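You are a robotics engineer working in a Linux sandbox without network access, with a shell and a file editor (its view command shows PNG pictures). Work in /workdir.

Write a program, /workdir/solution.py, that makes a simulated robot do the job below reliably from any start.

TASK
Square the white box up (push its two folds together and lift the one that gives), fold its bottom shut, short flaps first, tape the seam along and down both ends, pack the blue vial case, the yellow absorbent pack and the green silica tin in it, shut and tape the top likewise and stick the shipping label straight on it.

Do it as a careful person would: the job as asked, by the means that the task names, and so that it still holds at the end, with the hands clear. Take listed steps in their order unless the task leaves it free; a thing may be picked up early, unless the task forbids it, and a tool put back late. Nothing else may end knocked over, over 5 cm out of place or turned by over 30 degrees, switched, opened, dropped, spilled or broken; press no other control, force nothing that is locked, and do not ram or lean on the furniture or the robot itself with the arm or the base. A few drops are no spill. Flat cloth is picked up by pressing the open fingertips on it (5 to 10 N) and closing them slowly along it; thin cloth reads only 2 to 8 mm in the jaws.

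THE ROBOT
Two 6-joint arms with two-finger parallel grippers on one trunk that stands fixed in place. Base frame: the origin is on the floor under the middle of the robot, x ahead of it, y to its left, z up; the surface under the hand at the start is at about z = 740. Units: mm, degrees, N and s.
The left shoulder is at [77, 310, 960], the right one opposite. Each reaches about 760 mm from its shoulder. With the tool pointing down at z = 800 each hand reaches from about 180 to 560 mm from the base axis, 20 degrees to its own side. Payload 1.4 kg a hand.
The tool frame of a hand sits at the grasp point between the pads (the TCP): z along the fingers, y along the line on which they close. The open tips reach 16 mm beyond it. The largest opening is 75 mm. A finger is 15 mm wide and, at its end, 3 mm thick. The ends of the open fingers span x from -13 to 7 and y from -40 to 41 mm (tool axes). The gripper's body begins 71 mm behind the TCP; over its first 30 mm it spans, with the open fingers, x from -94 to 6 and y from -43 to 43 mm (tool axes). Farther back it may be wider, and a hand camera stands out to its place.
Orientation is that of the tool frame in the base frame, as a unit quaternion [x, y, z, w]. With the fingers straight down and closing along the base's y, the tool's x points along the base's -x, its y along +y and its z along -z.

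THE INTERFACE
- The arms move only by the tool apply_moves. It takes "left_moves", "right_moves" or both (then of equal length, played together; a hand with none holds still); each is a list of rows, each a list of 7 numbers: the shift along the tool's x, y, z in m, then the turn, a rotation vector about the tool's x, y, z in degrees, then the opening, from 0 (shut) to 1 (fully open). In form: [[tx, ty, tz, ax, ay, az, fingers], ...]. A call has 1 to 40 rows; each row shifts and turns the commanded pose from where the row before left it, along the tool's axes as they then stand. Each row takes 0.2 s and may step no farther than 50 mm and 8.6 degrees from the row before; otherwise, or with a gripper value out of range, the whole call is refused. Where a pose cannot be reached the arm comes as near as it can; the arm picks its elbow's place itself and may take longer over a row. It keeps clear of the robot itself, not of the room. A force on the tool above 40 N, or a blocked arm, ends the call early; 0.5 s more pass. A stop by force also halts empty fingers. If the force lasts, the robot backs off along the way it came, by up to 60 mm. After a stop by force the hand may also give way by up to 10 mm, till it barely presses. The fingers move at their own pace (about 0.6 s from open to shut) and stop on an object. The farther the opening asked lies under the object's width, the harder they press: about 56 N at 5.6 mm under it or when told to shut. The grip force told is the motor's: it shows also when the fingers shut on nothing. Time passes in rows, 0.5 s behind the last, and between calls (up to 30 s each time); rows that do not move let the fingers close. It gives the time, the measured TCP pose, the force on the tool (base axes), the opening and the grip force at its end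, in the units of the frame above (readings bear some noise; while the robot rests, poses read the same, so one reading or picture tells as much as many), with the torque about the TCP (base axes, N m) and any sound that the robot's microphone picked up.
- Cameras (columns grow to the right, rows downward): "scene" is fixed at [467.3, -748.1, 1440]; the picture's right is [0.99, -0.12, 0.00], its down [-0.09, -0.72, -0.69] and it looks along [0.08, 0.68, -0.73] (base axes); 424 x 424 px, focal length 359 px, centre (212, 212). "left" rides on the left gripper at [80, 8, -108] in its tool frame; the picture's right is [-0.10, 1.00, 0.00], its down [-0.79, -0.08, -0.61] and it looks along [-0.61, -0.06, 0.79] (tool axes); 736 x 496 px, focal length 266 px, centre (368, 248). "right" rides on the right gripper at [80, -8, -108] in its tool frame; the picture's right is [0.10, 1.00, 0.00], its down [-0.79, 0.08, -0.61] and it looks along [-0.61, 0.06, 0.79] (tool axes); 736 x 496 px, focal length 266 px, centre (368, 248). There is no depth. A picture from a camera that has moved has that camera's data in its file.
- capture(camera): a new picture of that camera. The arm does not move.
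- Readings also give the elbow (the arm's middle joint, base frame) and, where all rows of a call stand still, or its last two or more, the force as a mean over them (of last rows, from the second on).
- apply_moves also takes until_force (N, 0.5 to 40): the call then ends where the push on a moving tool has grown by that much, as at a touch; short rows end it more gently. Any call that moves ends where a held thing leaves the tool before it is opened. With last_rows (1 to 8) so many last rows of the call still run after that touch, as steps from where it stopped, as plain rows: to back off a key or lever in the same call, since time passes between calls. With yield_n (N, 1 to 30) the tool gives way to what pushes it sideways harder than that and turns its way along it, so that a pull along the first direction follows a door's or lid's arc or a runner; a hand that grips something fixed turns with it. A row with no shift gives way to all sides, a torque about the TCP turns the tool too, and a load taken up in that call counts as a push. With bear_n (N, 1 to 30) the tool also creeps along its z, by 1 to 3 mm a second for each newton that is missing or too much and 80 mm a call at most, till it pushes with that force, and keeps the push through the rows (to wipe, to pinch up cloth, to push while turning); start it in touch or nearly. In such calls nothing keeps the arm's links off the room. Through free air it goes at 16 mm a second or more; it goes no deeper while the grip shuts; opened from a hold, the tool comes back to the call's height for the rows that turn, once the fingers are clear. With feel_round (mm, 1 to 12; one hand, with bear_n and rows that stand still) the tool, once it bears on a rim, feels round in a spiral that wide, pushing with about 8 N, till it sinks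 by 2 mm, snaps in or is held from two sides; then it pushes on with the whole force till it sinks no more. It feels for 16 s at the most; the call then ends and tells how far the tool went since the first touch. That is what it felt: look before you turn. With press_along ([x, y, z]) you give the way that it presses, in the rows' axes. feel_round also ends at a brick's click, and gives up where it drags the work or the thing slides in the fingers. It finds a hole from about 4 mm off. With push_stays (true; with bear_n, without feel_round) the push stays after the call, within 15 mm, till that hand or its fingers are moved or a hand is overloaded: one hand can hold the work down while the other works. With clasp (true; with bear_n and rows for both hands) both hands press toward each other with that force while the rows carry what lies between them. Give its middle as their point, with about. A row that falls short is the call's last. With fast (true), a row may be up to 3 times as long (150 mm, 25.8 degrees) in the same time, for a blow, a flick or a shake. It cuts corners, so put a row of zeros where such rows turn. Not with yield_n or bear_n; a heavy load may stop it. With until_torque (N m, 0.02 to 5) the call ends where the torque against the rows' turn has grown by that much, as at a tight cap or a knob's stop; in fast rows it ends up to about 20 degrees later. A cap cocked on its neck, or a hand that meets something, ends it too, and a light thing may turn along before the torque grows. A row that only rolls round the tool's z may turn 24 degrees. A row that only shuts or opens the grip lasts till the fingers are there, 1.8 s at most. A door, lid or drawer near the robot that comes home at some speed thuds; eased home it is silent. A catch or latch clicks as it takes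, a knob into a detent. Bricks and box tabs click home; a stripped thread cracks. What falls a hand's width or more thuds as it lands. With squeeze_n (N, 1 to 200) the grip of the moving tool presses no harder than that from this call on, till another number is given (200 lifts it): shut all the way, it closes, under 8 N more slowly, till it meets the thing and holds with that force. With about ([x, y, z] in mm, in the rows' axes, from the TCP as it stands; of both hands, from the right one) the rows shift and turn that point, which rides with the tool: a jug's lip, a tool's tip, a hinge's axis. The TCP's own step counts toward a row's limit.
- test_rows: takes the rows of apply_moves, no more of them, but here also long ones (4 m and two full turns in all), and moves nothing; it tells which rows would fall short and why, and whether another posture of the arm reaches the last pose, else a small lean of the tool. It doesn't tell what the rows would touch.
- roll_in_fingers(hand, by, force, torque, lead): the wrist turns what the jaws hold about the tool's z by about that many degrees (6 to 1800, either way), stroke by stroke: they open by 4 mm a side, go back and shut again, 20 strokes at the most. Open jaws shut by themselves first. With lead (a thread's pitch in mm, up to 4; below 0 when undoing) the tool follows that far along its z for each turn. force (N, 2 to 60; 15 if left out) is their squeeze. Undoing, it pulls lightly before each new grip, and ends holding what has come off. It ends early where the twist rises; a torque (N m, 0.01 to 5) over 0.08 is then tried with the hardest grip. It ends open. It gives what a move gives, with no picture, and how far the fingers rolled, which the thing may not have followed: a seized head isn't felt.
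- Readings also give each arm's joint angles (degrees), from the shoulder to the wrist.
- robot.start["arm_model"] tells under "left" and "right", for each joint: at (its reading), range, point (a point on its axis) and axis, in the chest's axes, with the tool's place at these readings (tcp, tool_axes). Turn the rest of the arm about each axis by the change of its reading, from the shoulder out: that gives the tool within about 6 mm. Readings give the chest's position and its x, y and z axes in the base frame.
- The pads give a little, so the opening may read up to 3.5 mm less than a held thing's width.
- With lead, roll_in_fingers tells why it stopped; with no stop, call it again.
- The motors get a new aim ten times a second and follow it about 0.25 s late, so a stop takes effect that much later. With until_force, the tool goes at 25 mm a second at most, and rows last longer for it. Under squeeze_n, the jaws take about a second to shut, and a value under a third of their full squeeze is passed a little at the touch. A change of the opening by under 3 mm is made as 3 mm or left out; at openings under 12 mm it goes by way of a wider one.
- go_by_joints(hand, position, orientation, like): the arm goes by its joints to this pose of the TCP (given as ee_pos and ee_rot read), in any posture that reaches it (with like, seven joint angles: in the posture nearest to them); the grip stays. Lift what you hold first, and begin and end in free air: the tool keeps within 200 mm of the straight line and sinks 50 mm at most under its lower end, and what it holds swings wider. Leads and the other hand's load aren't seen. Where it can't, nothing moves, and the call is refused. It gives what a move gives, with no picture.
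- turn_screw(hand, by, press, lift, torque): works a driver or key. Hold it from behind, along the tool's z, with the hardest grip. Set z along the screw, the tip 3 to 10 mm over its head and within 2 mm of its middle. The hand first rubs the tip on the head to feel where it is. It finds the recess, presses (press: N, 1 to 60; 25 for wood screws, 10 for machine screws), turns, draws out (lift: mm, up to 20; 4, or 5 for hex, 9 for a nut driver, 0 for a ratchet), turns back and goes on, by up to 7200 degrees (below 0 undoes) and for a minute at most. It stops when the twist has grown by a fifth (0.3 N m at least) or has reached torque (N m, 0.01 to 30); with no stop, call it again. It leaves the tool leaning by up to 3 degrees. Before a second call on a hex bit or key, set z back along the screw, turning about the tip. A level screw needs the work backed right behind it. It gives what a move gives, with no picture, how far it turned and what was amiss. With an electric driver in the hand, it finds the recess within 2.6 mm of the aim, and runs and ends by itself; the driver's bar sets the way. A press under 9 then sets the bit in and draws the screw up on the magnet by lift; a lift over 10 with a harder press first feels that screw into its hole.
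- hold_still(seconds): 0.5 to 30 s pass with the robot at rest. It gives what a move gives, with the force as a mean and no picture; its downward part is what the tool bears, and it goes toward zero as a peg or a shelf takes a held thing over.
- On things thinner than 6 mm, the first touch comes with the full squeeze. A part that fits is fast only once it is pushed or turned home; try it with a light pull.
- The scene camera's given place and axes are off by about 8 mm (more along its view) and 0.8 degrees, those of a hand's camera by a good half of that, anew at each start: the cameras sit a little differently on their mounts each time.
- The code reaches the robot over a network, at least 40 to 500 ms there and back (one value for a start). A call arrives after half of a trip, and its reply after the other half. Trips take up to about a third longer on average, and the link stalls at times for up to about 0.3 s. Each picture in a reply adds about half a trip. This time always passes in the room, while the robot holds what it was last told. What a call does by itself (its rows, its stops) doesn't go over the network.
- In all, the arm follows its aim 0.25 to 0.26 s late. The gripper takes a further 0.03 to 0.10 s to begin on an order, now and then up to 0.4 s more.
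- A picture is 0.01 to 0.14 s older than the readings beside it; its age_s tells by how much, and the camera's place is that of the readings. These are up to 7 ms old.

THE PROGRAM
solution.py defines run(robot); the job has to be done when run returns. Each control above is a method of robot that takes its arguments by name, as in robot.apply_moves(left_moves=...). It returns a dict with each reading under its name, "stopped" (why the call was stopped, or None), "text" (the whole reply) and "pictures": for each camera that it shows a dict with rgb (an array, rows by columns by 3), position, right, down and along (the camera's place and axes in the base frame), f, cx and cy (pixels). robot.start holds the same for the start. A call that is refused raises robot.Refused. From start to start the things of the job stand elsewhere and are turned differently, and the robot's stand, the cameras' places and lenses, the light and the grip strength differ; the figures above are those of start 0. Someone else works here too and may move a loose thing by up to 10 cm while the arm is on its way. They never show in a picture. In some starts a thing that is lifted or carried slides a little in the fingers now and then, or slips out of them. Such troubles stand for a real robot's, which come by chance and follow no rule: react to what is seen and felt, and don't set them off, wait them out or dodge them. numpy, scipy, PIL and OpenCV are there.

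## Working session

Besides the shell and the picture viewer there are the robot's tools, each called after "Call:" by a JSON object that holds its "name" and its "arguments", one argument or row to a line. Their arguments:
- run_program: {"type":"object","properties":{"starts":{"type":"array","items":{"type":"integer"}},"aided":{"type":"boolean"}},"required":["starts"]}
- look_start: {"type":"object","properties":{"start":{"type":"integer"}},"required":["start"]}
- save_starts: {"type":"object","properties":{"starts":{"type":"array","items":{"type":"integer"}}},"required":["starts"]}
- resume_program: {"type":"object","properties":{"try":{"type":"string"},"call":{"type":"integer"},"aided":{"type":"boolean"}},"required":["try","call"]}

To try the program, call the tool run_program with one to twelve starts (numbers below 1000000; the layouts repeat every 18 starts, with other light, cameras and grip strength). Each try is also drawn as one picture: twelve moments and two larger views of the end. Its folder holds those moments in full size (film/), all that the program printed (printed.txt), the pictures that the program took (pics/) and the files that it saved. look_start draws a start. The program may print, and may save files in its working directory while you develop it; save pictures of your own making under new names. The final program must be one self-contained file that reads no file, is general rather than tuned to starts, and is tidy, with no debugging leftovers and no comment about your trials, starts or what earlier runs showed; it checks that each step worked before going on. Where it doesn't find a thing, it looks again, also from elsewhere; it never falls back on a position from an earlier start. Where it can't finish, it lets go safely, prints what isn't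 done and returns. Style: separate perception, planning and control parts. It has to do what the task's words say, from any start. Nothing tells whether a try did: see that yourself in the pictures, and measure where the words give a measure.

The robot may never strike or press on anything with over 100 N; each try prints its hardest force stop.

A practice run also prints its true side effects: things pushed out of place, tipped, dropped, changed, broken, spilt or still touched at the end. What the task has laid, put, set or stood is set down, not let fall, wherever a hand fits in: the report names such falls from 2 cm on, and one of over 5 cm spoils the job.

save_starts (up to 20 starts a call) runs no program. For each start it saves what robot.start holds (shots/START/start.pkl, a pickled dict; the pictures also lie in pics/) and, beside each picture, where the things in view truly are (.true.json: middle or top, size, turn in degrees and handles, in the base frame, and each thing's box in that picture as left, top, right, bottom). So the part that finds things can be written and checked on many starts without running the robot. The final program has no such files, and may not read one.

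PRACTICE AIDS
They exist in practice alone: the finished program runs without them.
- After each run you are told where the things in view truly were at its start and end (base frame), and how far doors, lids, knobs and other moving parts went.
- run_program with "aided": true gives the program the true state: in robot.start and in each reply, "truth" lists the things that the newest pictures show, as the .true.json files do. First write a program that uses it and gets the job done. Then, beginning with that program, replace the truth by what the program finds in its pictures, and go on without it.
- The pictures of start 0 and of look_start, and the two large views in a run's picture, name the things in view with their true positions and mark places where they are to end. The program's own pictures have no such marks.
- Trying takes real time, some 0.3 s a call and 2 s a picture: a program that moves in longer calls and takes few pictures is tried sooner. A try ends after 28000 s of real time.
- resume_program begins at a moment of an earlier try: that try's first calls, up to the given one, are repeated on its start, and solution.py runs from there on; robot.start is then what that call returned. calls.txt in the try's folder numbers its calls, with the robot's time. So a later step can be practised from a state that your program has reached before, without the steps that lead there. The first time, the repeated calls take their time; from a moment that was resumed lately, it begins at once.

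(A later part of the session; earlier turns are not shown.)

```bash
cd /workdir; wc -l src/*.py; ls runs | tail -20; cat dev/t1.py
```

```text
   209 src/a_geometry.py
    86 src/b_shapes.py
   302 src/c_models.py
   621 src/d_perception.py
   113 src/e_planning.py
   236 src/e_planning2.py
   544 src/e_planning3.py
   209 src/f_control.py
   595 src/g_job.py
  2915 total
114_start39
114_start40
114_start41
114_start42
114_start43
115_start39
116_start39
117_start39
118_start39
119_start39
120_start39
121_start26
122_start44
122_start45
122_start46
122_start47
122_start48
122_start49
122_start50
122_start51
import sys; sys.path.insert(0,'dev'); from lib import *
o=look_of('122_start50',398); b=o['bench']; job=o['job']
print({k:show(v) for k,v in b.things.items()})
item=b.things[PACK]
for yaw in range(-90,90,30):
    it=item.at(level(*item.place.p[:2],yaw)); b.put(it); pl=Planner(b,job.arms.offsets,job.box,it)
    rec=packing.given(hand='left',base=0); t=time.time()
    for st in (None,rec.station):
        p=pl._tune(rec,st,ITEM_SIZE); print(yaw,f3(p.place or job.box.place),f'{p.worst:.1f}',{k:round(float(v)) for k,v in p.values.items()},why(pl,p.script),f'{time.time()-t:.0f}s',flush=True)
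```

```bash
cd /workdir; cat src/e_planning2.py
```

```text
# --- scripts, and how they are fitted to the table ------------------------------------

# The aims of the hands, the model of the thing that they work on, whether the fingers may touch
# it, the model of a thing that the first of the hands carries, and whether the pose is binding.
Pose = namedtuple("Pose", "aims worked touching carried binding")
Plan = namedtuple("Plan", "values place script worst in_the_way")
# An arm's shape: whole, in two parts, and as the robot takes it to be; its shortfalls toward
# its joints' limits and the table, and those toward the things that stand about.
Posture = namedtuple("Posture", "shape fingers rest as_told strain nearness")
# A shortfall is 0 where there is ample room and 10 where there is none left.
AMPLE, BEARABLE = 4.0, 7.5


class Script(dict):
    """Named runs of poses. A hand that has no aim in a pose stays where it is."""

    def add(self, name, worked=None, touching=True, carried=None, **aims):
        self.setdefault(name, []).append(Pose(aims, worked, touching, carried, True))

    def then(self, following):
        """Makes the place at which this script ends suit the one that is to follow."""
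        self["then"] = [pose._replace(binding=False) for pose in following.poses[::2]]
        return self

    @property
    def poses(self):
        aims, poses = {}, []
        for pose in (pose for run in self.values() for pose in run):
            aims = {**pose.aims, **{hand: aim for hand, aim in aims.items() if hand not in pose.aims}}
            poses.append(pose._replace(aims=aims))
        return poses

    @property
    def sweep(self):
        """Balls for all that moves."""
        groups = []
        for pose in self.poses:
            groups += [arm_shape(hand, joints_at(hand, aim.tool), aim.grip) for hand, aim in pose.aims.items()]
            groups += [bulk(model) for model in (pose.worked, pose.carried) if model]
        return balls(*groups)


class Recipe:
    """Writes a script for things from free values: ranges as (least, usual, most), choices as lists."""

    def __init__(self, write, free, station=None, values=()):
        self.write, self.free, self.station, self.values = write, free, station, dict(values)

    def __call__(self, *things, **values):
        usual = {name: free[0] if isinstance(free, list) else free[1] for name, free in self.free.items()}
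        return self.write(*things, **{**usual, **self.values, **values})

    def given(self, **values):
        """The same recipe with these values settled."""
        free = {name: free for name, free in self.free.items() if name not in values}
        return Recipe(self.write, free, self.station, {**self.values, **values})

    def like(self, values):
        """The same recipe with these values as its usual ones."""
        free = {name: (free[0], values[name], free[2]) if isinstance(free, tuple)
                else sorted(free, key=lambda choice: choice != values[name]) for name, free in self.free.items()}
        return Recipe(self.write, free, self.station, self.values)

    def here(self):
        return Recipe(self.write, self.free, None, self.values)


def recipe(station=None, **free):
    """A station holds the ranges of x, y and yaw within which the thing may be shifted first."""
    return lambda write: Recipe(write, free, station)


def bulk(model):
    return balls((model.edges[::2], 2.0), (model.skin[::3], 2.0))


def shortfall(room, wanted):
    return 10 * np.maximum(1 - np.asarray(room) / wanted, 0)


class Planner:
    """Tunes a recipe till its poses are within reach and clear of what stands about."""

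    def __init__(self, bench, offsets, thing, *also_handled):
        self.bench, self.offsets, self.thing, self.also_handled = bench, offsets, thing, also_handled
        handled = [one.name for one in (thing, *also_handled)]
        others = [other for other in bench.things.values() if other.name not in handled]
        groups = [bench.fixtures] + [other.model.blocks for other in others]
        self.names = np.array(["fixtures"] + [other.name for other in others])
        self.blocks = [b for group in groups for b in group]
        self.firsts = np.cumsum([0] + [len(group) for group in groups[:-1]])
        self.already = np.max([self._crowding(one.model) for one in (thing, *also_handled)], axis=0)
        self._postures = {}

    def plan(self, recipe, movable=(), content_with=AMPLE):
        """A plan for the thing where it stands if that will do, and round the movable items if that can be."""
        plan = self._plan_at(recipe, None, movable)
        if plan.worst > content_with and recipe.station:
            shifted = self._plan_at(recipe, recipe.station, movable)
            if shifted.worst < plan.worst - 2 * (plan.worst < BEARABLE):
                plan = shifted
        if plan.worst > BEARABLE:
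            raise NoRoom(f"there is no room to work on the {self.thing.name}")
        return plan

    def _plan_at(self, recipe, station, movable):
        plan = self._tune(recipe, station, movable)
        if plan.worst < BEARABLE and plan.in_the_way:
            around = self._tune(recipe.like(plan.values), station, ())
            if around.worst < AMPLE:
                return around
        return plan

    def _tune(self, recipe, station, movable):
        ranges = {name: free for name, free in recipe.free.items() if isinstance(free, tuple)}
        choices = {name: free for name, free in recipe.free.items() if isinstance(free, list)}
        choices = [dict(zip(choices, chosen)) for chosen in product(*choices.values())]
        low, usual, high = np.array([*ranges.values(), *(station or ())], float).reshape(-1, 3).T
        scale, fixed = (high - low) / 4, ~np.isin(self.names, list(movable))
        low, high = (low - usual) / scale, (high - usual) / scale

        def weigh(steps, chosen):
            numbers = usual + steps * scale
            values = {**dict(zip(ranges, numbers)), **chosen}
            place = level(*numbers[-3:]) if station else None
            script = recipe(self.thing.at(place or self.thing.place), *self.also_handled, **values)
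            own, others = self.shortfalls(script)
            misfit = np.concatenate([own.ravel(), others[:, fixed].ravel()])
            in_the_way = self.names[~fixed & (others.max(0) > AMPLE)].tolist()
            return np.concatenate([misfit, 0.7 * steps]), Plan(values, place, script, misfit.max(), in_the_way)

        def best(starts, count):
            return sorted(starts, key=lambda start: np.linalg.norm(weigh(*start)[0]))[:count]

        def starts():
            yield from best([(0 * usual, chosen) for chosen in choices], 2)
            random = np.random.default_rng(0)
            yield from best([(0.8 * random.uniform(low, high), choices[k % len(choices)])
                             for k in range(5 * len(usual))], 8)

        plans = []
        for steps, chosen in starts():
            if len(usual):
                steps = descend(lambda steps: weigh(steps, chosen)[0], steps, low, high)
            plans.append(weigh(steps, chosen)[1])
            good_enough = min(AMPLE + 0.8 * (len(plans) - 1), BEARABLE - 0.5)
            if min(plan.worst for plan in plans) < good_enough or recipe.station and not station:
                break
        return min(plans, key=lambda plan: plan.worst)

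    def _nearness(self, shape, wanted):
        return shortfall(np.minimum.reduceat(gaps(shape, self.blocks), self.firsts), wanted)

    def _crowding(self, model):
        """How far a thing comes too near to each of the others and, last, to the table's edge."""
        low = model.edges[model.edges[:, 2] < TABLE + 14]
        return np.append(self._nearness(bulk(model), 22), shortfall(self.bench.inset(low).min(initial=99) + 35, 35))

    def _posture(self, hand, aim):
        key = hand, aim.grip, aim.tool.p.tobytes(), aim.tool.R.tobytes(), aim.push.tobytes()
        if key not in self._postures:
            if len(self._postures) > 1000:
                self._postures.clear()
            q, told = joints_at(hand, aim.tool), told_joints(hand, aim, self.offsets[hand])
            shape = arm_shape(hand, q, aim.grip)
            fingers, rest = (Balls(*(part[(shape.radii == 0) == kind] for part in shape)) for kind in (True, False))
            margin = min(joint_margin(q), joint_margin(told) + 1)
            self._postures[key] = Posture(
                shape, fingers, rest, guarded(hand, told, arm_shape(hand, told, aim.grip)),
                shortfall((margin, gaps(rest, [self.bench.table])[0]), (12, 14)), self._nearness(shape, 20))
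        return self._postures[key]

    def shortfalls(self, script):
        """For each pose: those of the hands at their work, and those toward each other thing."""
        own, others = [], []
        for pose in script.poses:
            mine, near = np.zeros(11), np.zeros((4, len(self.names)))
            arms = [self._posture(hand, aim) for hand, aim in pose.aims.items()]
            for k, arm in enumerate(arms):
                mine[4 * k:4 * k + 2], near[k] = arm.strain, arm.nearness
                if pose.worked:
                    mine[4 * k + 2] = shortfall(gaps(arm.rest, pose.worked.blocks).min(), 10)
                    mine[4 * k + 3] = shortfall(gaps(arm.fingers, pose.worked.blocks).min() + 11 * pose.touching, 8)
            if len(arms) == 2:
                room = gap_between(arms[0].as_told, arms[1].as_told)
                mine[8] = shortfall(min(room, gap_between(arms[0].shape, arms[1].shape)) if room < 70 else room, 30)
            if pose.carried:
                near[2] = self._nearness(bulk(pose.carried), 16)
                if len(arms) == 2:
                    mine[9] = shortfall(gaps(arms[1].shape, pose.carried.blocks).min(), 14)
                elif pose.worked and not pose.touching:
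                    mine[9] = shortfall(gaps(bulk(pose.carried), pose.worked.blocks).min(), 25)
            if pose.worked:
                *near[3], mine[10] = np.maximum(self._crowding(pose.worked) - self.already, 0)
            own.append(mine if pose.binding else AMPLE * mine / (mine + 8))
            others.append(near if pose.binding else AMPLE * near / (near + 8))
        return np.array(own), np.vstack(others)

    def free_spot(self, hand, sweep):
        """A place for the thing within easy reach, well away from all else and from a sweep."""
        spots = GRID[::3, ::3].reshape(-1, 3)
        reach = np.linalg.norm((spots - arm_base(hand))[:, :2], axis=1)
        spots = spots[(reach > 260) & (reach < 500) & (self.bench.inset(spots) > 45) & (spots[:, 1] < self.bench.left - 130)]
        reach = np.linalg.norm((spots - arm_base(hand))[:, :2], axis=1)
        low = sweep.centres[:, 2] - sweep.radii < TABLE + 60
        swept = (cdist(spots[:, :2], sweep.centres[low, :2]) - sweep.radii[low]).min(1, initial=999)
        beside = np.array([gaps(balls((spot + UP * 25, 0)), self.blocks).min() for spot in spots])
        worth = (np.minimum(swept, 110) + np.minimum(beside, 100) + 0.25 * np.minimum(SIDE[hand] * spots[:, 1], 450)
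                 - 0.05 * np.linalg.norm(spots - self.thing.place.p, axis=1) - 0.6 * np.maximum(reach - 410, 0))
        size = self.thing.size[0] / 2
        worth[(swept < size + 20) | (beside < size + 20)] = -np.inf
        if np.isinf(worth.max(initial=-np.inf)):
            raise Trouble(f"there is no free place for the {self.thing.name}")
        return spots[worth.argmax()]


def descend(misfit, values, low, high):
    """The values between bounds, sought from the ones given, that make the sum of squared misfits small."""
    now = misfit(values)
    for _ in range(10):
        if np.abs(now).max() < 1.5:
            break
        slopes = np.column_stack([misfit(values + step * 0.05) - now for step in np.eye(len(values))]) / 0.05
        pull = -slopes.T @ now
        slopes[:, ((values <= low) & (pull < 0)) | ((values >= high) & (pull > 0))] = 0
        trials = [np.clip(values - np.linalg.solve(slopes.T @ slopes + damping * np.eye(len(values)), slopes.T @ now),
                          low, high) for damping in (0.3, 5, 60, 800)]
        after, best = min(((misfit(trial), trial) for trial in trials), key=lambda pair: pair[0] @ pair[0])
        gain = now @ now - after @ after
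        if gain > 0:
            values, now = best, after
        if gain < 1 + 0.03 * now @ now:
            break
    return values
```

```bash
cd /workdir; sed -n 1,330p src/g_job.py
```

```text
# ======================================================================================
# The job
# ======================================================================================

# Postures of the left arm from which its camera sees the table; the right arm mirrors them.
SURVEY = ((-29, -42, 145, 18, 24, -59), (-53, -42, 149, 23, -53, 20), (-25, 15, 95, 50, 0, -25),
          (14, 10, 95, 58, 0, 0), (16, 10, 104, 29, 63, 99), (-55, -15, 111, 70, -19, 95),
          (30, 30, 103, 62, 60, -81), (-10, -25, 125, 45, 10, 0))
LOOKOUTS = (SURVEY[7], SURVEY[0], SURVEY[1], SURVEY[3])
UNKNOWN_TABLE = [block((900, 0, 790), (1280, 2000, 100)), block((900, 0, 900), (520, 2000, 400))]


class Worker:
    """Looks, makes room, and picks things up and puts them down."""

    def __init__(self, robot):
        self.arms = Arms(robot)
        self.eyes = Eyes(robot, self.arms)
        self.bench = Bench()
        self.things = self.bench.things
        self.homes = {}
        self.movable = set(ITEM_SIZE)

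    @property
    def free_hands(self):
        return [hand for hand in HANDS if not self.arms.load[hand]]

    def named(self, names):
        return [self.things[name] for name in names]

    def travel(self, **goals):
        self.arms.travel([*self.bench.blocks(), self.bench.table], **goals)

    def planner(self, *things):
        return Planner(self.bench, self.arms.offsets, *things)

    def survey(self):
        for hand in HANDS:
            self.arms.anchor(hand)
        views, readings = [], []
        for posture in SURVEY:
            self.arms.travel(TRUNK + UNKNOWN_TABLE, **postured(posture, HANDS))
            views += self.eyes.look(*(CAMERAS if posture in LOOKOUTS[::2] else HANDS))
            readings += [self.arms.readings(hand) for hand in HANDS]
        self.eyes.calibrate(views, readings, self.bench)
        for name in (FLAT, *LOOSE):
            if name not in self.things:
                self.see(name)

    def lookouts(self):
        """Gives the views from where the hands are, and then those from one place after another."""
        yield self.eyes.look()
        for posture in LOOKOUTS:
            self.travel(**postured(posture, self.free_hands))
            yield self.eyes.look()

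    def glance(self, name, views, *states):
        """Looks for a thing in some views, and tells whether it was found."""
        self.bench.review(views, name)
        return self.bench.find(name, views, states)

    def seek(self, name, *states):
        return any(self.glance(name, views, *states) for views in accumulate(self.lookouts()))

    def see(self, name, *states):
        if not self.seek(name, *states):
            if name in ITEM_SIZE:
                self.things.pop(name, None)
            raise Trouble(f"the {name} is not to be seen")
        return self.things[name]

    def moved_in(self, look):
        """The names of the things that a look shows to have left their places."""
        before = dict(self.things)
        look()
        return [name for name, thing in self.things.items() if has_moved(before[name], thing)]

    def check_unmoved(self, look):
        moved = self.moved_in(look)
        if moved:
            raise Trouble(f"the {moved[0]} has been moved")

    def shown_as(self, colour, points):
        """The share of some points that are seen to have a colour."""
        for views in self.lookouts():
            share = share_coloured(points, colour, views, self.bench.blocks())
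            if share is not None:
                return share
        raise Trouble("the work is not to be seen")

    def make_room(self, recipe, name, *also):
        """Moves what has to be moved for a recipe, and gives it with all its values settled."""
        content_with = AMPLE
        for _ in range(7):
            plan = self.planner(*self.named((name, *also))).plan(recipe, self.movable, content_with)
            if plan.in_the_way:
                self.set_aside(plan.in_the_way[0], plan.script.sweep)
            elif plan.place:
                self.shift(name, plan.place)
                content_with = BEARABLE - 1
            else:
                return recipe.given(**plan.values)
            recipe = recipe.like(plan.values)
        raise Trouble(f"no room can be made to work on the {name}")

    def prepare(self, recipe, *names):
        """Takes the hands to the first pose of a recipe, and gives it settled for the things as seen from there."""
        for _ in range(4):
            settled = self.make_room(recipe, *names)
            self.travel(**settled(*self.named(names))["ready"][0].aims)
            if not self.moved_in(partial(self.see, names[-1])):
                self.travel(**settled(*self.named(names))["ready"][0].aims)
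                return settled
        raise Trouble("things do not stay where they are")

    def script(self, recipe, *names):
        return self.prepare(recipe, *names)(*self.named(names))

    def shift(self, name, goal):
        script = self.script((dragging if name == FLAT else shifting).given(goal=goal), name)
        self.arms.follow(script["take"], 5)
        self.arms.follow(script["shift"], 7, 2)
        self.bench.put(self.things[name].at(goal))
        self.arms.follow(script["leave"])
        self.see(name)

    def pick_up(self, name, hand, script):
        thing = self.things[name]
        self.arms.follow(script["near"], 10)
        self.check_unmoved(lambda: self.glance(name, self.eyes.look(hand, "scene")))
        self.arms.follow(script["take"], 10)
        self.arms.grip(thing.holding.squeeze, **{hand: 0.0})
        if not self.grips(hand, thing):
            raise Trouble(f"the {name} is not in the fingers")
        self.homes.setdefault(name, thing.place)
        self.arms.load[hand] = Load(thing, script.grasp)
        del self.things[name]
        self.arms.follow(script["lift"], 10)
        self.check_hold(hand)

    def grips(self, hand, thing):
        return abs(self.arms.width(hand) - thing.holding.width) < 7

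    def check_hold(self, hand):
        thing = self.arms.load[hand].thing
        if not self.grips(hand, thing):
            raise Trouble(f"the {thing.name} has slipped from the fingers")

    def put_down(self, hand, place):
        """Sets what a hand carries down from just above a place, and lets go of it."""
        thing, grasp = self.arms.load[hand]
        self.arms.move(5, **{hand: place @ grasp})
        self.arms.load[hand] = None
        self.bench.put(thing.at(place))
        self.arms.grip(**{hand: thing.holding.opening})
        self.arms.move(12, **{hand: (place @ grasp).backed(75)})

    def move_thing(self, name, hand, script):
        self.pick_up(name, hand, script)
        self.arms.follow(script["carry"], 20, 5)
        self.check_unmoved(lambda: self.bench.review(self.eyes.look(hand, "scene")))
        self.put_down(hand, script.result.place)
        self.see(name)

    def set_aside(self, name, sweep):
        """Moves an item out of the way of a sweep, or at least to where it can be gripped."""
        item, hand = self.things[name], nearer_hand(self.things[name])
        self.movable.discard(name)
        try:
            spot = self.planner(item).free_spot(hand, sweep)
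            self.move_thing(name, hand, self.script(setting_aside.given(hand=hand, spot=spot), name))
        except NoRoom:
            script = self.script(drawing_in.given(hand=nearer_hand(self.things[name])), name)
            self.bench.put(script.result)
            self.arms.follow(script["draw"], 5)
            self.see(name)
        finally:
            self.movable.add(name)

    def put_back(self, hand):
        """Sets what a hand carries down where it was taken from."""
        thing, grasp = self.arms.load[hand]
        self.travel(**{**REST, hand: (thing.place @ grasp).raised(60)})
        self.check_hold(hand)
        self.put_down(hand, thing.place)

    def let_go(self):
        """Frees both hands after a mishap and takes them to rest."""
        self.arms.relax(*HANDS)
        for hand in HANDS:
            if self.arms.load[hand] and not self.grips(hand, self.arms.load[hand].thing):
                self.arms.load[hand] = None
        for hand in self.free_hands:
            with suppress(Trouble):
                self.arms.withdraw(hand)
        for hand in HANDS:
            if self.arms.load[hand] and self.arms.load[hand].thing.name != LABEL:
                self.put_back(hand)
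        self.travel(**REST)


def postured(posture, hands):
    return {hand: Aim(tool_at(hand, mirrored(hand, posture)), 1.0) for hand in hands}


def has_moved(before, after, by=16, turned_by=8):
    distance, angle = before.place.apart(after.place)
    return distance > by or before.on_side != after.on_side or not before.is_round and angle > turned_by


def nearer_hand(thing):
    return "left" if thing.place.p[1] > 0 else "right"


ATTEMPTS = 7


class Job(Worker):
    """The steps of the task. Each can be taken up again from the state in which a mishap has left it."""

    def __init__(self, robot):
        super().__init__(robot)
        self.packed = {}

    def steps(self):
        return [("find the things", self.survey),
                ("square the box up", self.square_up),
                ("stand the box on end", self.stand_up),
                ("fold the bottom's short flaps in", self.fold_short),
                ("shut and tape the bottom", self.shut_and_tape),
                ("turn the box over", self.turn_over),
                *((f"pack the {name}", partial(self.pack, name)) for name in STOWAGE),
                ("fold the top's short flaps in", self.fold_short),
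                ("shut and tape the top", self.shut_and_tape),
                ("put the tape gun back", self.return_gun),
                ("stick the label on", self.stick_label)]

    def persist(self, step):
        for attempt in range(ATTEMPTS):
            try:
                if attempt and self.things:
                    self.recover()
                return step()
            except Trouble as trouble:
                print(f"A try failed, as {trouble}.")
        raise Trouble(f"{ATTEMPTS} tries in a row failed")

    def recover(self):
        """Frees the hands and finds out how the box stands and where things that were lost now are."""
        self.let_go()
        if FLAT in self.things and not self.seek(FLAT):
            self.bench.put(Carton(BOX, self.things.pop(FLAT).place @ lying(30), tip=90.0, lean=60.0))
        if BOX in self.things:
            self.see(BOX, *self.box.upsets)
        if GUN not in self.things:
            self.see(GUN)
        for name in set(ITEM_SIZE) - set(self.things) - set(self.packed):
            if self.seek(name) and BOX in self.things:
                if self.box.surrounds(self.things[name]):
                    self.packed[name] = self.things.pop(name)

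    @property
    def box(self):
        return self.things[BOX]

    def change_box(self, **changes):
        self.bench.put(replace(self.box, **changes))

    def tip_of(self, hand):
        return self.arms.tool(hand) @ self.arms.aim[hand].at

    def lift_fold(self):
        """Brings the fold of the flat box half way up, and gives the script by which that goes on."""
        recipe = self.prepare(opening.given(height=UPPER_LAYER), FLAT)
        flat, height, wanted = self.things[FLAT], UPPER_LAYER + 2, UPPER_LAYER
        self.arms.follow(recipe(flat)["sound"], 4)
        table = self.tip_of("right")[2]
        for _ in range(14):
            script = recipe(flat, height=height)
            self.arms.follow(script["take"], 4)
            reached, span = self.tip_of("right")[2] - table, self.tip_of("left") - self.tip_of("right")
            if self.arms.pushing("right") @ unit(span) < 5:
                self.arms.move(8, left=script["take"][0].aims["left"], right=script["ready"][0].aims["right"])
                height, wanted = height - 3, wanted - 0.7
                continue
            if -1.3 < reached - wanted < 0.8:
                self.arms.follow(script["lift"], 5)
                if np.linalg.norm(self.tip_of("left") - self.tip_of("right")) < np.linalg.norm(span) - 9:
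                    self.things.pop(FLAT)
                    return script
                self.arms.follow(script["lift"][-2:2:-1] + script["take"][-1:], 5)
                wanted += 1.0
            self.arms.follow(script["take"][-2::-1], 5)
            height += wanted - reached
        raise Trouble("the fold does not give")

    def square_up(self):
        if FLAT in self.things:
            script = self.lift_fold()
        elif self.box.lean > 30:
            script = self.script(opening.given(height=-6).here(), BOX)
            self.arms.follow(script["sound"][:1] + script["take"] + script.get("lift", []), 4)
        else:
            return
        self.bench.put(script.result)
        self.arms.follow(script["raise"] + script["clear"], 5)
        self.travel(left=REST["left"])
        self.arms.follow(script["over"], 6)
        if self.see(BOX, *self.box.upsets[2:]).lean > 30:
            raise Trouble("the box has sprung back too far")

    def stand_up(self):
        self.square_up()
        if self.box.tip == 0:
            return
        recipe = self.prepare(standing_up, BOX)
        script = recipe(self.box, sole=12)
        self.arms.follow(script["take"], 8)
        self.arms.grip(25, left=0.0, right=0.0)
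        self.arms.follow(script["turn"], 8, 2.5)
        self.arms.follow(script["rest"], 3)
        hanging = self.arms.borne()
        for sole in np.arange(8, -6, -1.5):
            script = recipe(self.box, sole=sole)
            self.arms.follow(script["rest"], 3)
            if self.arms.borne() - hanging > 7:
                break
        self.arms.grip(3, left=0.0, right=0.0)
```

```bash
cd /workdir; sed -n 330,600p src/g_job.py
```

```text
        self.arms.grip(3, left=0.0, right=0.0)
        self.arms.follow(script["swing"], 3)
        before = self.box
        self.bench.put(script.result)
        self.arms.grip(left=0.5, right=0.5)
        self.arms.follow(script["leave"], 10)
        if self.see(BOX, before).tip != 0:
            raise Trouble("the box has not stood up")

    def lay_down(self):
        script, before = self.script(laying_down, BOX), self.box
        self.arms.follow(script["take"], 4)
        self.arms.follow(script["turn"], 6)
        self.bench.put(script.result)
        self.arms.follow(script["leave"], 4)
        if self.see(BOX, before).tip != 90:
            raise Trouble("the box has not lain down")

    def turn_over(self):
        if not self.box.bottom_shut:
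            self.change_box(tip=180.0, lean=0.0, flaps=UPRIGHT, bottom_shut=True)
        if self.box.tip == 180:
            self.lay_down()
        self.stand_up()

    def bend(self, recipe, hand, flap):
        script = self.script(recipe.given(hand=hand, flap=flap), BOX)
        self.bench.put(script.result)
        self.arms.follow(script["take"], 10)
        self.arms.follow(script["bend"], 6, 4, squeeze=25)
        self.arms.follow(script["leave"], 12)

    def least_folded(self, flaps):
        """The smallest angle by which some flaps are seen to be folded in, once the hands are out of the way."""
        self.change_box(in_doubt=flaps)
        self.travel(**REST)
        self.see(BOX)
        return min(self.box.flaps[flap] for flap in flaps)

    def push_flaps(self, recipe):
        script = self.script(recipe, BOX)
        self.change_box(in_doubt=script.result.in_doubt)
        self.arms.follow(script["fold"], 6, 4)
        self.bench.put(script.result)
        self.arms.follow(script["leave"], 10, 4)
        return self.least_folded(script.result.in_doubt)

    def bend_short(self):
        for hand, flap in zip(HANDS, SHORT_FLAPS):
            if self.box.flaps[flap] < 10:
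                self.bend(bending_short, hand, flap)
        return self.least_folded(SHORT_FLAPS)

    def fold_short(self):
        """The long flaps on which the box has stood may lean in and catch the short ones; they are then splayed."""
        self.make_room(folding_short, BOX)
        if self.bend_short() < 7 and self.box.bottom_shut:
            for flap in LONG_FLAPS:
                self.bend(splaying, "left", flap)
            self.bend_short()
        if self.push_flaps(folding_short) < 70:
            raise Trouble("a short flap has sprung back too far")
        self.bench.put(self.box.folded(90, *SHORT_FLAPS))

    def fold_long(self):
        for flap in LONG_FLAPS:
            if self.box.flaps[flap] < 20:
                self.bend(bending_long, "left", flap)
        if self.push_flaps(folding_long) < 36:
            raise Trouble("a long flap has sprung back too far")

    def shut_and_tape(self):
        if GUN not in self.homes:
            self.park_gun()
        if self.box.flaps != SHUT:
            self.make_room(taping.given(grasp=WORKING_GRASP), BOX, GUN)
            if min(self.box.flaps[2:]) < 36:
                self.fold_long()
                self.make_room(taping.given(grasp=WORKING_GRASP), BOX, GUN)
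            self.pick_up(GUN, "right", self.script_for_gun(taking_gun))
            self.check_gun()
            self.tape()
            self.put_back("right")
            self.see(GUN)
        box = self.see(BOX).frame
        if self.shown_as("orange", box @ SEAM) < 0.8 or self.shown_as("orange", box @ TAIL) < 0.3:
            self.bench.put(self.box.expected(65, *LONG_FLAPS))
            raise Trouble("the tape does not cover the seam")

    def park_gun(self):
        """Where the gun cannot be gripped, it is first slid nearer."""
        for _ in range(4):
            try:
                return self.move_thing(GUN, "right", self.script(parking_gun, GUN))
            except NoRoom:
                self.haul_gun()
        raise NoRoom("there is no room to grip the tape gun")

    def haul_gun(self):
        script = self.script(hauling_gun, GUN)
        self.homes.setdefault(GUN, self.things[GUN].place)
        self.arms.follow(script["take"], 5)
        self.arms.grip(30, right=0.0)
        if self.arms.width("right") < 15:
            raise Trouble("the fingers have missed the boss of the tape gun")
        self.arms.follow(script["haul"], 5)
        self.bench.put(script.result)
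        self.arms.follow(script["leave"], 8)
        self.see(GUN)

    def script_for_gun(self, recipe, *beside):
        try:
            return self.script(recipe, *beside, GUN)
        except NoRoom:
            self.park_gun()
            return self.script(recipe, *beside, GUN)

    def check_gun(self):
        hub = self.arms.tool("right") @ self.arms.load["right"].grasp.inverse @ Frame(HUB)
        if self.arms.width("right") > HOLDING[GUN].width + 2 or slide_in_jaws(hub, *self.eyes.look("right")) > 8:
            raise Trouble("the tape gun has slid in the fingers")

    def check_box(self, views):
        before = self.box
        if not self.bench.find(BOX, views) or has_moved(before, self.box):
            raise Trouble("the box has been moved")

    def true_grasp(self):
        """The grasp of the gun, corrected across the seam by how the left hand's camera sees its tape."""
        grasp = self.arms.load["right"].grasp
        view = self.eyes.look("left", hiding=["left"])
        self.check_box(view + self.eyes.look("scene"))
        held = self.arms.aim["right"].tool @ grasp.inverse
        off = fit_across(LOOSE_TAPE.at(held), held.R[:, 2], view, self.box.model.blocks)
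        if off is None:
            raise Trouble("the tape is not to be seen in the gun")
        return grasp.shifted(-off * UP)

    def tape(self):
        gun, grasp = self.arms.load["right"]
        plan = self.planner(self.box, gun).plan(taping.given(grasp=grasp).here())
        self.travel(**plan.script["ready"][0].aims)
        self.check_gun()
        recipe = taping.given(grasp=self.true_grasp()).like(plan.values).here()
        recipe = recipe.given(**self.planner(self.box, gun).plan(recipe).values)
        self.change_box(in_doubt=LONG_FLAPS)
        self.start_tape(partial(recipe, self.box, gun))
        self.finish_tape(recipe(crept(self.box, self.eyes.look("scene"), self.bench.blocks(BOX)), gun))
        self.change_box(flaps=SHUT, in_doubt=())

    def start_tape(self, script_of):
        """Runs the tape up the first end wall and far enough along the seam to hold the flaps, and changes the hold."""
        script = script_of()
        self.arms.follow(script["ready"], 8)
        self.arms.follow(script["hold"], 4)
        self.arms.follow(script["wall"] + script["corner"], 4)
        if "rip" not in self.arms.heard:
            raise Trouble("the tape has not taken hold on the end wall")
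        self.arms.follow(script["start"], 4)
        for clearance in (24, 38, None):
            if self.arms.lag("right") < 45:
                break
            if not clearance:
                raise Trouble("the roller is caught on the edge of the box")
            self.arms.follow(script_of(clearance=clearance)["corner"] + script["start"], 4)
        self.arms.follow(script["let go"], 8)
        swap = script["swap"][0]
        self.arms.travel(self.bench.blocks(BOX) + swap.worked.blocks, left=swap.aims["left"])
        self.arms.follow(script["brace"], 8)

    def finish_tape(self, script):
        self.arms.follow(script["finish"], 4)
        self.arms.follow(script["cut"], 4)
        self.arms.follow(script["leave"], 8)

    def return_gun(self):
        home = self.things[GUN].at(self.homes[GUN])
        if has_moved(home, self.things[GUN]):
            self.move_thing(GUN, "right", self.script_for_gun(returning_gun.given(home=home.place), BOX))
        if has_moved(home, self.things[GUN], 30, 15):
            raise Trouble("the tape gun is not back in its place")

    def prepare_packing(self, name):
        """An item that cannot be gripped in a way that suits the box is first laid elsewhere."""
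        base = self.packed[CASE].size[2] if name == TIN else 0
        for _ in range(3):
            try:
                return self.prepare(packing.given(hand=nearer_hand(self.things[name]), base=base), BOX, name)
            except NoRoom:
                self.set_aside(name, bulk(self.box.model))
        raise NoRoom(f"there is no room to pack the {name}")

    def carry_in(self, name):
        recipe = self.prepare_packing(name)
        item, hand = self.things[name], recipe.values["hand"]
        script = recipe(self.box, item)
        self.pick_up(name, hand, script)
        self.travel(**{hand: script["above"][0].aims[hand]._replace(grip=0.0)})
        self.check_hold(hand)
        self.check_box(self.eyes.look())
        script = recipe(self.box, item)
        way_in = [pose.aims[hand]._replace(grip=0.0) for pose in script["above"] + script["lower"]]
        self.arms.move(10, **{hand: way_in[:-1]})
        self.arms.move(5, **{hand: way_in[-1]})
        self.arms.load[hand], self.packed[name] = None, item
        self.arms.grip(**{hand: script["leave"][0].aims[hand].grip})
        self.arms.follow(script["leave"], 12)

    def pack(self, name):
        if name in self.things:
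            self.carry_in(name)
        view = self.eyes.look(self.prepare(peering, BOX).values["hand"])
        if (share_coloured(self.box.frame @ INSIDE, MODELS[name].colours[0], view, ()) or 0) < 0.005:
            self.packed.pop(name, None)
            raise Trouble(f"the {name} is not to be seen in the box")
        self.packed.setdefault(name, Item(name, self.box.place))

    def peel_label(self):
        recipe = self.make_room(peeling, FEEDER)
        self.make_room(labelling.given(grasp=recipe(self.things[FEEDER]).grasp), BOX)
        script = self.script(peeling.like(recipe.values).given(flipped=recipe.values["flipped"]), FEEDER)
        feeder = self.things[FEEDER].place
        self.arms.follow(script["take"], 5)
        self.arms.grip(left=0.0)
        if self.arms.width("left") > 1.5:
            raise Trouble("the fingers have caught the feeder's edge")
        self.arms.follow(script["peel"], 5)
        if (share_coloured(feeder @ LABEL_BED, "pale", self.eyes.look("left"), ()) or 0) > 0.35:
            raise Trouble("the label has not come off the feeder")
        self.bench.put(Thing(BARE_FEEDER, self.things.pop(FEEDER).place))
        self.arms.load["left"] = Load(Thing(LABEL, feeder), script.grasp)

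    def lay_label(self):
        script = self.script(labelling.given(grasp=self.arms.load["left"].grasp).here(), BOX)
        self.arms.load["left"] = None
        self.arms.follow(script["lay"], 4)
        self.arms.follow(script["press"], 6)
        self.arms.follow(script["let go"], 4)
        self.travel(**script["away"][0].aims)
        self.arms.follow(script["dab"], 14)
        self.travel(**REST)

    def stick_label(self):
        if FEEDER in self.things:
            self.peel_label()
        if self.arms.load["left"]:
            self.lay_label()
        box = self.see(BOX).frame
        if all(self.shown_as("orange", box @ (UNDER_LABEL * vec(1, half, 1))) > 0.15 for half in (-1, 1)):
            raise Trouble("the label is not where it should be on the box")


def run(robot):
    job = Job(robot)
    steps = job.steps()
    try:
        while steps:
            job.persist(steps[0][1])
            steps.pop(0)
    except Exception as failure:
        print(f"Giving up, as {failure}. Not done: " + "; ".join(what for what, _ in steps) + ".")
        for tidy in (job.let_go, job.return_gun) if job.homes.get(GUN) else (job.let_go,):
            with suppress(Exception):
                tidy()
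    else:
        print("The box is packed, taped and labelled.")
```

```bash
cd /workdir; sed -n 300,544p src/e_planning3.py
```

```text
    roll("start", 8 - END_WALL, on_top, -3, -6 * UP)
    roll("start", pause, on_top, 0, -6 * UP)
    for name, aim in (("let go", hold(0)), ("let go", hold(35)), ("swap", brace(35)),
                      ("brace", brace(0)), ("brace", brace(0, 12))):
        roll(name, pause, on_top, 0, -6 * UP, left=aim)
    for along, lean, force in ((40, 20, 6), (80, 35, 6), (END_WALL - 6, 50, 5), (END_WALL + 6, 55, 2), (wall + 8, 60, 0)):
        roll("finish", along, on_top, lean, -force * UP)
    roll("finish", wall + 8, -8, 60)
    for height in (-8, 6 - TAPE_END):
        roll("finish", wall, height, 60, -5 * X, left=brace(0, 28 if carton.bottom_shut else 17))
    roll("cut", wall, -TAPE_END, 30, -4 * X)
    roll("leave", wall + 20, -TAPE_END, 30)
    roll("leave", wall + 20, 45, 30, left=brace(0))
    script.add("leave", box, left=brace(35))
    return script


@recipe(station=((385, 440, 490), (-170, -10, 130), (62, 90, 118)),
        x=(365, 480, 540), y=(-170, -10, 130), yaw=(65, 90, 115), cant=(8, 12, 15), roll=(12, 25, 42), up=(30, 42, 48))
def laying_down(carton, x, y, yaw, cant, roll, up):
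    """The open fingertips clasp the end walls and turn the open end from below toward the robot."""
    fin = vec(0, -cos(roll), -sin(roll))

    def clasp(box, gap, force=0):
        return both(lambda hand, side: touch(
            box.frame, (side * (END_WALL + gap), -up, 0),
            axes(-side * X * cos(cant) - fin * sin(cant), -fin), -side * X, force, 1.0))

    script, lying = Script(), replace(carton, place=level(x, y, yaw), tip=90.0)
    script.add("ready", carton.solid, **clasp(carton, 25))
    for force in (0, 15):
        script.add("take", carton.solid, **clasp(carton, 0, force))
    for share in np.linspace(0, 1, 7):
        box = replace(carton, place=carton.place.toward(lying.place, share).raised(14), tip=180 - 90 * share)
        script.add("turn", box.solid, **clasp(box, 0, 15))
    for gap, force in ((0, 15), (0, 0), (25, 0)):
        script.add("leave", lying.solid, **clasp(lying, gap, force))
    script.result = lying
    return script.then(standing_up(lying, x=420, y=y))


def grasp_of(point, tilt, flipped=False, turn=0.0):
    """The tool in a thing's frame, pointing down and along its x."""
    return Frame(ZERO, rot_z(turn)) @ Frame(point, axes((sin(tilt), 0, -cos(tilt)), X if flipped else -X))


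# The gun can be worked only with this grasp, which is out of reach unless it lies near and at an angle.
WORKING_GRASP = grasp_of((-85.5, HANDLE[1], 21), 15, flipped=True)


def carrying_grasp(tilt, flipped=False):
    return grasp_of((-99.5, HANDLE[1], 21), tilt, flipped)


def add_taking(script, thing, hand, grasp, lift, beside=None):
    tool, opening, beside = thing.place @ grasp, thing.holding.opening, beside and padded(beside, 6)
    script.add("ready", beside, False, **{hand: Aim(tool.backed(75), opening), OTHER[hand]: REST[OTHER[hand]]})
    script.add("near", beside, False, **{hand: Aim(tool.backed(45), opening)})
    script.add("take", beside, False, **{hand: Aim(tool, opening)})
    script.add("take", thing.model, **{hand: Aim(tool, opening)})
    script.add("lift", beside, False, **{hand: Aim(tool.raised(lift), 0.0)})
    script.grasp = grasp


def moving(thing, hand, grasp, goal, lift, beside=None):
    script = Script()
    add_taking(script, thing, hand, grasp, lift, beside)
    for place in way(thing.place.raised(lift), goal.raised(lift), 0):
        script.add("carry", beside, False, thing.at(place).model, **{hand: Aim(place @ grasp, 0.0)})
    for back in (0, 75):
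        script.add("leave", beside, False, **{hand: Aim((goal @ grasp).backed(back), thing.holding.opening)})
    script.result = thing.at(goal)
    return script


def item_grasp(item, tilt, ahead, flipped, end, spin):
    if item.name == TIN:
        return grasp_of((0, 0, item.size[2] - 12), tilt, flipped, spin - item.place.yaw if item.is_round else end)
    return grasp_of((ahead, 0, item.size[2] - 10), tilt, flipped, end)


@recipe(tilt=(0, 15, 55), spin=(-100, 0, 100), turn=(-90, 0, 90), lift=(12, 20, 120), end=[0, 180], flipped=[False, True])
def setting_aside(item, hand, spot, tilt, spin, turn, lift, end, flipped):
    grasp = item_grasp(item, tilt, 0, flipped, end, spin)
    return moving(item, hand, grasp, level(*spot[:2], item.place.yaw + turn), lift)


@recipe(toward=(-70, 0, 70), tilt=(10, 25, 38), roll=(-100, 0, 100), heading=(-70, 0, 70), distance=(60, 100, 130))
def drawing_in(item, hand, toward, tilt, roll, heading, distance):
    """A fingertip on top of an item that cannot be gripped where it lies slides it toward the arm."""
    x, y, _ = item.place.p - arm_base(hand)
    script, outward = Script(), bearing(y, x)
    R, drag = leaning(outward + toward, tilt, outward + toward + roll), rot_z(outward + heading) @ -X

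    def add(name, share, height, force=0, pull=0, **other):
        script.result = item.at(item.place.shifted(drag * distance * share))
        aim = touch(Frame(), script.result.place.p - 8 * drag + UP * (item.size[2] + height), R, -UP, force)
        script.add(name, script.result.model, **{hand: aim._replace(push=aim.push + drag * pull)}, **other)

    add("ready", 0, 45, **{OTHER[hand]: REST[OTHER[hand]]})
    for share, height, force, pull in ((0, 0, 0, 0), (0, 0, 6, 0), (0.3, 0, 6, 3), (0.65, 0, 6, 3), (1, 0, 6, 3),
                                       (1, 0, 0, 0), (1, 45, 0, 0)):
        add("draw", share, height, force, pull)
    return script


@recipe(toward=(-50, 0, 50), tilt=(10, 30, 70), heading=(-60, 0, 60), distance=(50, 120, 160))
def hauling_gun(gun, toward, tilt, heading, distance):
    """The fingertips pinch the boss on the hub of a gun whose handle is out of reach, and slide it toward the arm."""
    x, y, _ = gun.place.p - arm_base("right")
    script, outward = Script(), bearing(y, x)
    R, drag = leaning(outward + toward, tilt, outward + toward), rot_z(outward + heading) @ -X

    def add(name, share, height, force, grip, **other):
        script.result = gun.at(gun.place.shifted(drag * distance * share))
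        aim = touch(Frame(), script.result.place @ HUB + UP * height, R, -UP, force, 0.7)
        script.add(name, script.result.model, right=aim._replace(grip=grip), **other)

    add("ready", 0, 45, 0, 0.7, left=REST["left"])
    for force in (0, 4):
        add("take", 0, 0, force, 0.7)
    for share in (0, 0.3, 0.65, 1):
        add("haul", share, 0, -2, 0.0)
    for height in (0, 0, 0, 45):
        add("leave", 1, height, 0, 0.7)
    return script


@recipe(x=(400, 520, 640), y=(-560, -420, -250), yaw=(30, 62, 100), lift=(15, 25, 60), tilt=(-30, 20, 55),
        flipped=[False, True])
def parking_gun(gun, x, y, yaw, lift, tilt, flipped):
    """The gun is laid down at an angle at which the working grasp is within reach."""
    script = moving(gun, "right", carrying_grasp(tilt, flipped), level(x, y, yaw), lift)
    script.update({"next " + name: run for name, run in taking_gun(script.result).items()})
    return script


@recipe(station=((400, 480, 560), (-170, -40, 130), (85, 120, 150)), lift=(20, 40, 60), tilt=(5, 20, 50))
def returning_gun(carton, gun, home, lift, tilt):
    return moving(gun, "right", carrying_grasp(tilt), home, lift, carton.solid)


@recipe()
def taking_gun(gun):
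    script = Script()
    add_taking(script, gun, "right", WORKING_GRASP, 60)
    return script


FLOOR = HALF_CARD - SHORT_HINGE


# Where each item lies across the box; the tin lies on the case. All keep to the middle of its
# length, where the short flaps can swing down past them.
STOWAGE = {CASE: -38, PACK: 38, TIN: -38}


@recipe(station=((360, 420, 480), (-170, 0, 150), (55, 90, 125)),
        tilt=(0, 10, 30), ahead=(-10, 5, 20), along=(-7, 0, 7), cant=(13, 15, 17), spin=(-100, 0, 100),
        end=[0, 180], flipped=[False, True])
def packing(carton, item, hand, base, tilt, ahead, along, cant, spin, end, flipped):
    """An item goes in lengthwise, canted so that the body of the hand stays in the middle of the box."""
    script, width, across = Script(), item.size[1], STOWAGE[item.name]
    grasp = item_grasp(item, tilt, ahead, flipped, end, spin)
    add_taking(script, item, hand, grasp, 60, carton.solid)
    heading = spin - item.place.yaw if item.is_round else end
    R = rot_x(np.sign(across) * cant) @ rot_z(90 + 90 * SIDE[hand] - heading)

    def add(name, height, share, play):
        place = Frame((along, across * share, FLOOR + base + width / 2 * sin(cant) + height), R)
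        script.add(name, carton.model, share == 1,
                   **{hand: Aim(carton.frame @ place @ grasp, (width + play) / FULL_OPENING)})

    clear = LONG_HINGE + FLAP + 14 - FLOOR - base
    add("above", clear, 0, 0)
    for height, share in ((95 - base, 0.45), (50 - base, 1), (0, 1)):
        add("lower", height, share, 0)
    for height, share in ((30, 1), (105 - base, 0.45), (clear, 0)):
        add("leave", height, share, 9)
    return script


@recipe(spin=(-50, 0, 50), nod=(-18, 0, 18), pan=(-24, 0, 24), height=(285, 305, 335), hand=list(HANDS))
def peering(carton, spin, nod, pan, height, hand):
    """A hand's camera looks down into the open box."""
    script, R = Script(), rot_z(spin + 90 - 90 * SIDE[hand]) @ rot_x(nod) @ rot_y(pan) @ DOWN
    tool = Frame(carton.frame @ (UP * height), R) @ camera_mount(hand).inverse
    script.add("ready", carton.solid, False, **{**REST, hand: Aim(tool, 1.0)})
    return script


PINCHING_TIP = vec(-3, 0, 16)


def pitched(grasp, pitch):
    """A grasp of the label, turned down about the fingertips."""
    return placing(PINCHING_TIP, grasp @ PINCHING_TIP, rot_y(pitch) @ grasp.R)


@recipe(swing=(-45, 0, 45), aside=(-15, 0, 15), pitch=(0, 14, 40), flipped=[False, True])
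def peeling(feeder, swing, aside, pitch, flipped):
    """The left hand pinches by its faces the end of the label that stands out, and lifts it off the feeder."""
    script, label, opening = Script(), feeder.place @ Frame(LABEL_PLACE), HOLDING[LABEL].opening
    pinch = vec(LABEL_PINCH - LABEL_SIZE[0] / 2 - 8 * abs(sin(swing)), aside, 0)
    script.grasp = placing(PINCHING_TIP, pinch, rot_z(swing) @ axes(X, Y * (1 - 2 * flipped)))
    tool = label @ pitched(script.grasp, pitch)
    script.add("ready", feeder.model, False, left=Aim(tool.backed(45), opening), right=REST["right"])
    script.add("take", FEEDER_BODY.at(feeder.place), left=Aim(tool, opening))
    for along, height in ((0, 8), (4, 25), (14, 50), (14, 100)):
        script.add("peel", left=Aim(tool.shifted(label.R @ vec(along, 0, height)), 0.0))
    return script


@recipe(station=((420, 490, 560), (-230, -130, 40), (85, 128, 160)), pitch=(20, 23, 34),
        press_toward=(-10, 45, 110), press_tilt=(10, 22, 36), press_roll=(-100, 0, 100), half=[-1, 1])
def labelling(carton, grasp, pitch, press_toward, press_tilt, press_roll, half):
    """The label's hanging end is set on first. The right hand holds it while the left lets go.

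    It is then dabbed down all over; rubbing would drag the box along.
    """
    script, box, length = Script(), carton.solid, LABEL_SIZE[0]
    label = carton.top @ Frame((0, half * 30, 0), rot_z(180))

    def lay(height, grip=0.0, back=0):
        nearer = length - np.sqrt(length ** 2 - min(height, 60) ** 2)
        return Aim(label @ pitched(grasp, pitch).shifted((nearer - back, 0, height + grip * FULL_OPENING / 2)), grip)

    def press(height, force=0, along=22, across=0):
        R = label.R.T @ leaning(press_toward, press_tilt, press_toward + press_roll)
        return touch(label, (along, across, height), R, -UP, force)

    script.add("ready", box, left=lay(105), right=Aim(press(100).tool.backed(60), 0.0))
    for height in (65, 45, 25, 12, 4):
        script.add("lay", box, left=lay(height))
    for height, force in ((30, 0), (0, 0), (0, 8)):
        script.add("press", box, right=press(height, force))
    for height, back in ((4, 0), (4, 0), (4, 35), (40, 70)):
        script.add("let go", box, left=lay(height, 0.2, back))
    script.add("let go", box, right=press(16))
    script.add("away", box, left=REST["left"])
    for along, across in product(np.linspace(-50, 50, 7), (-27, 0, 27)):
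        for height, force in ((16, 0), (0, 7), (0, 7), (16, 0), (16, 0)):
            script.add("dab", box, right=press(height, force, along, across))
    script.add("dab", box, right=press(60))
    return script
```

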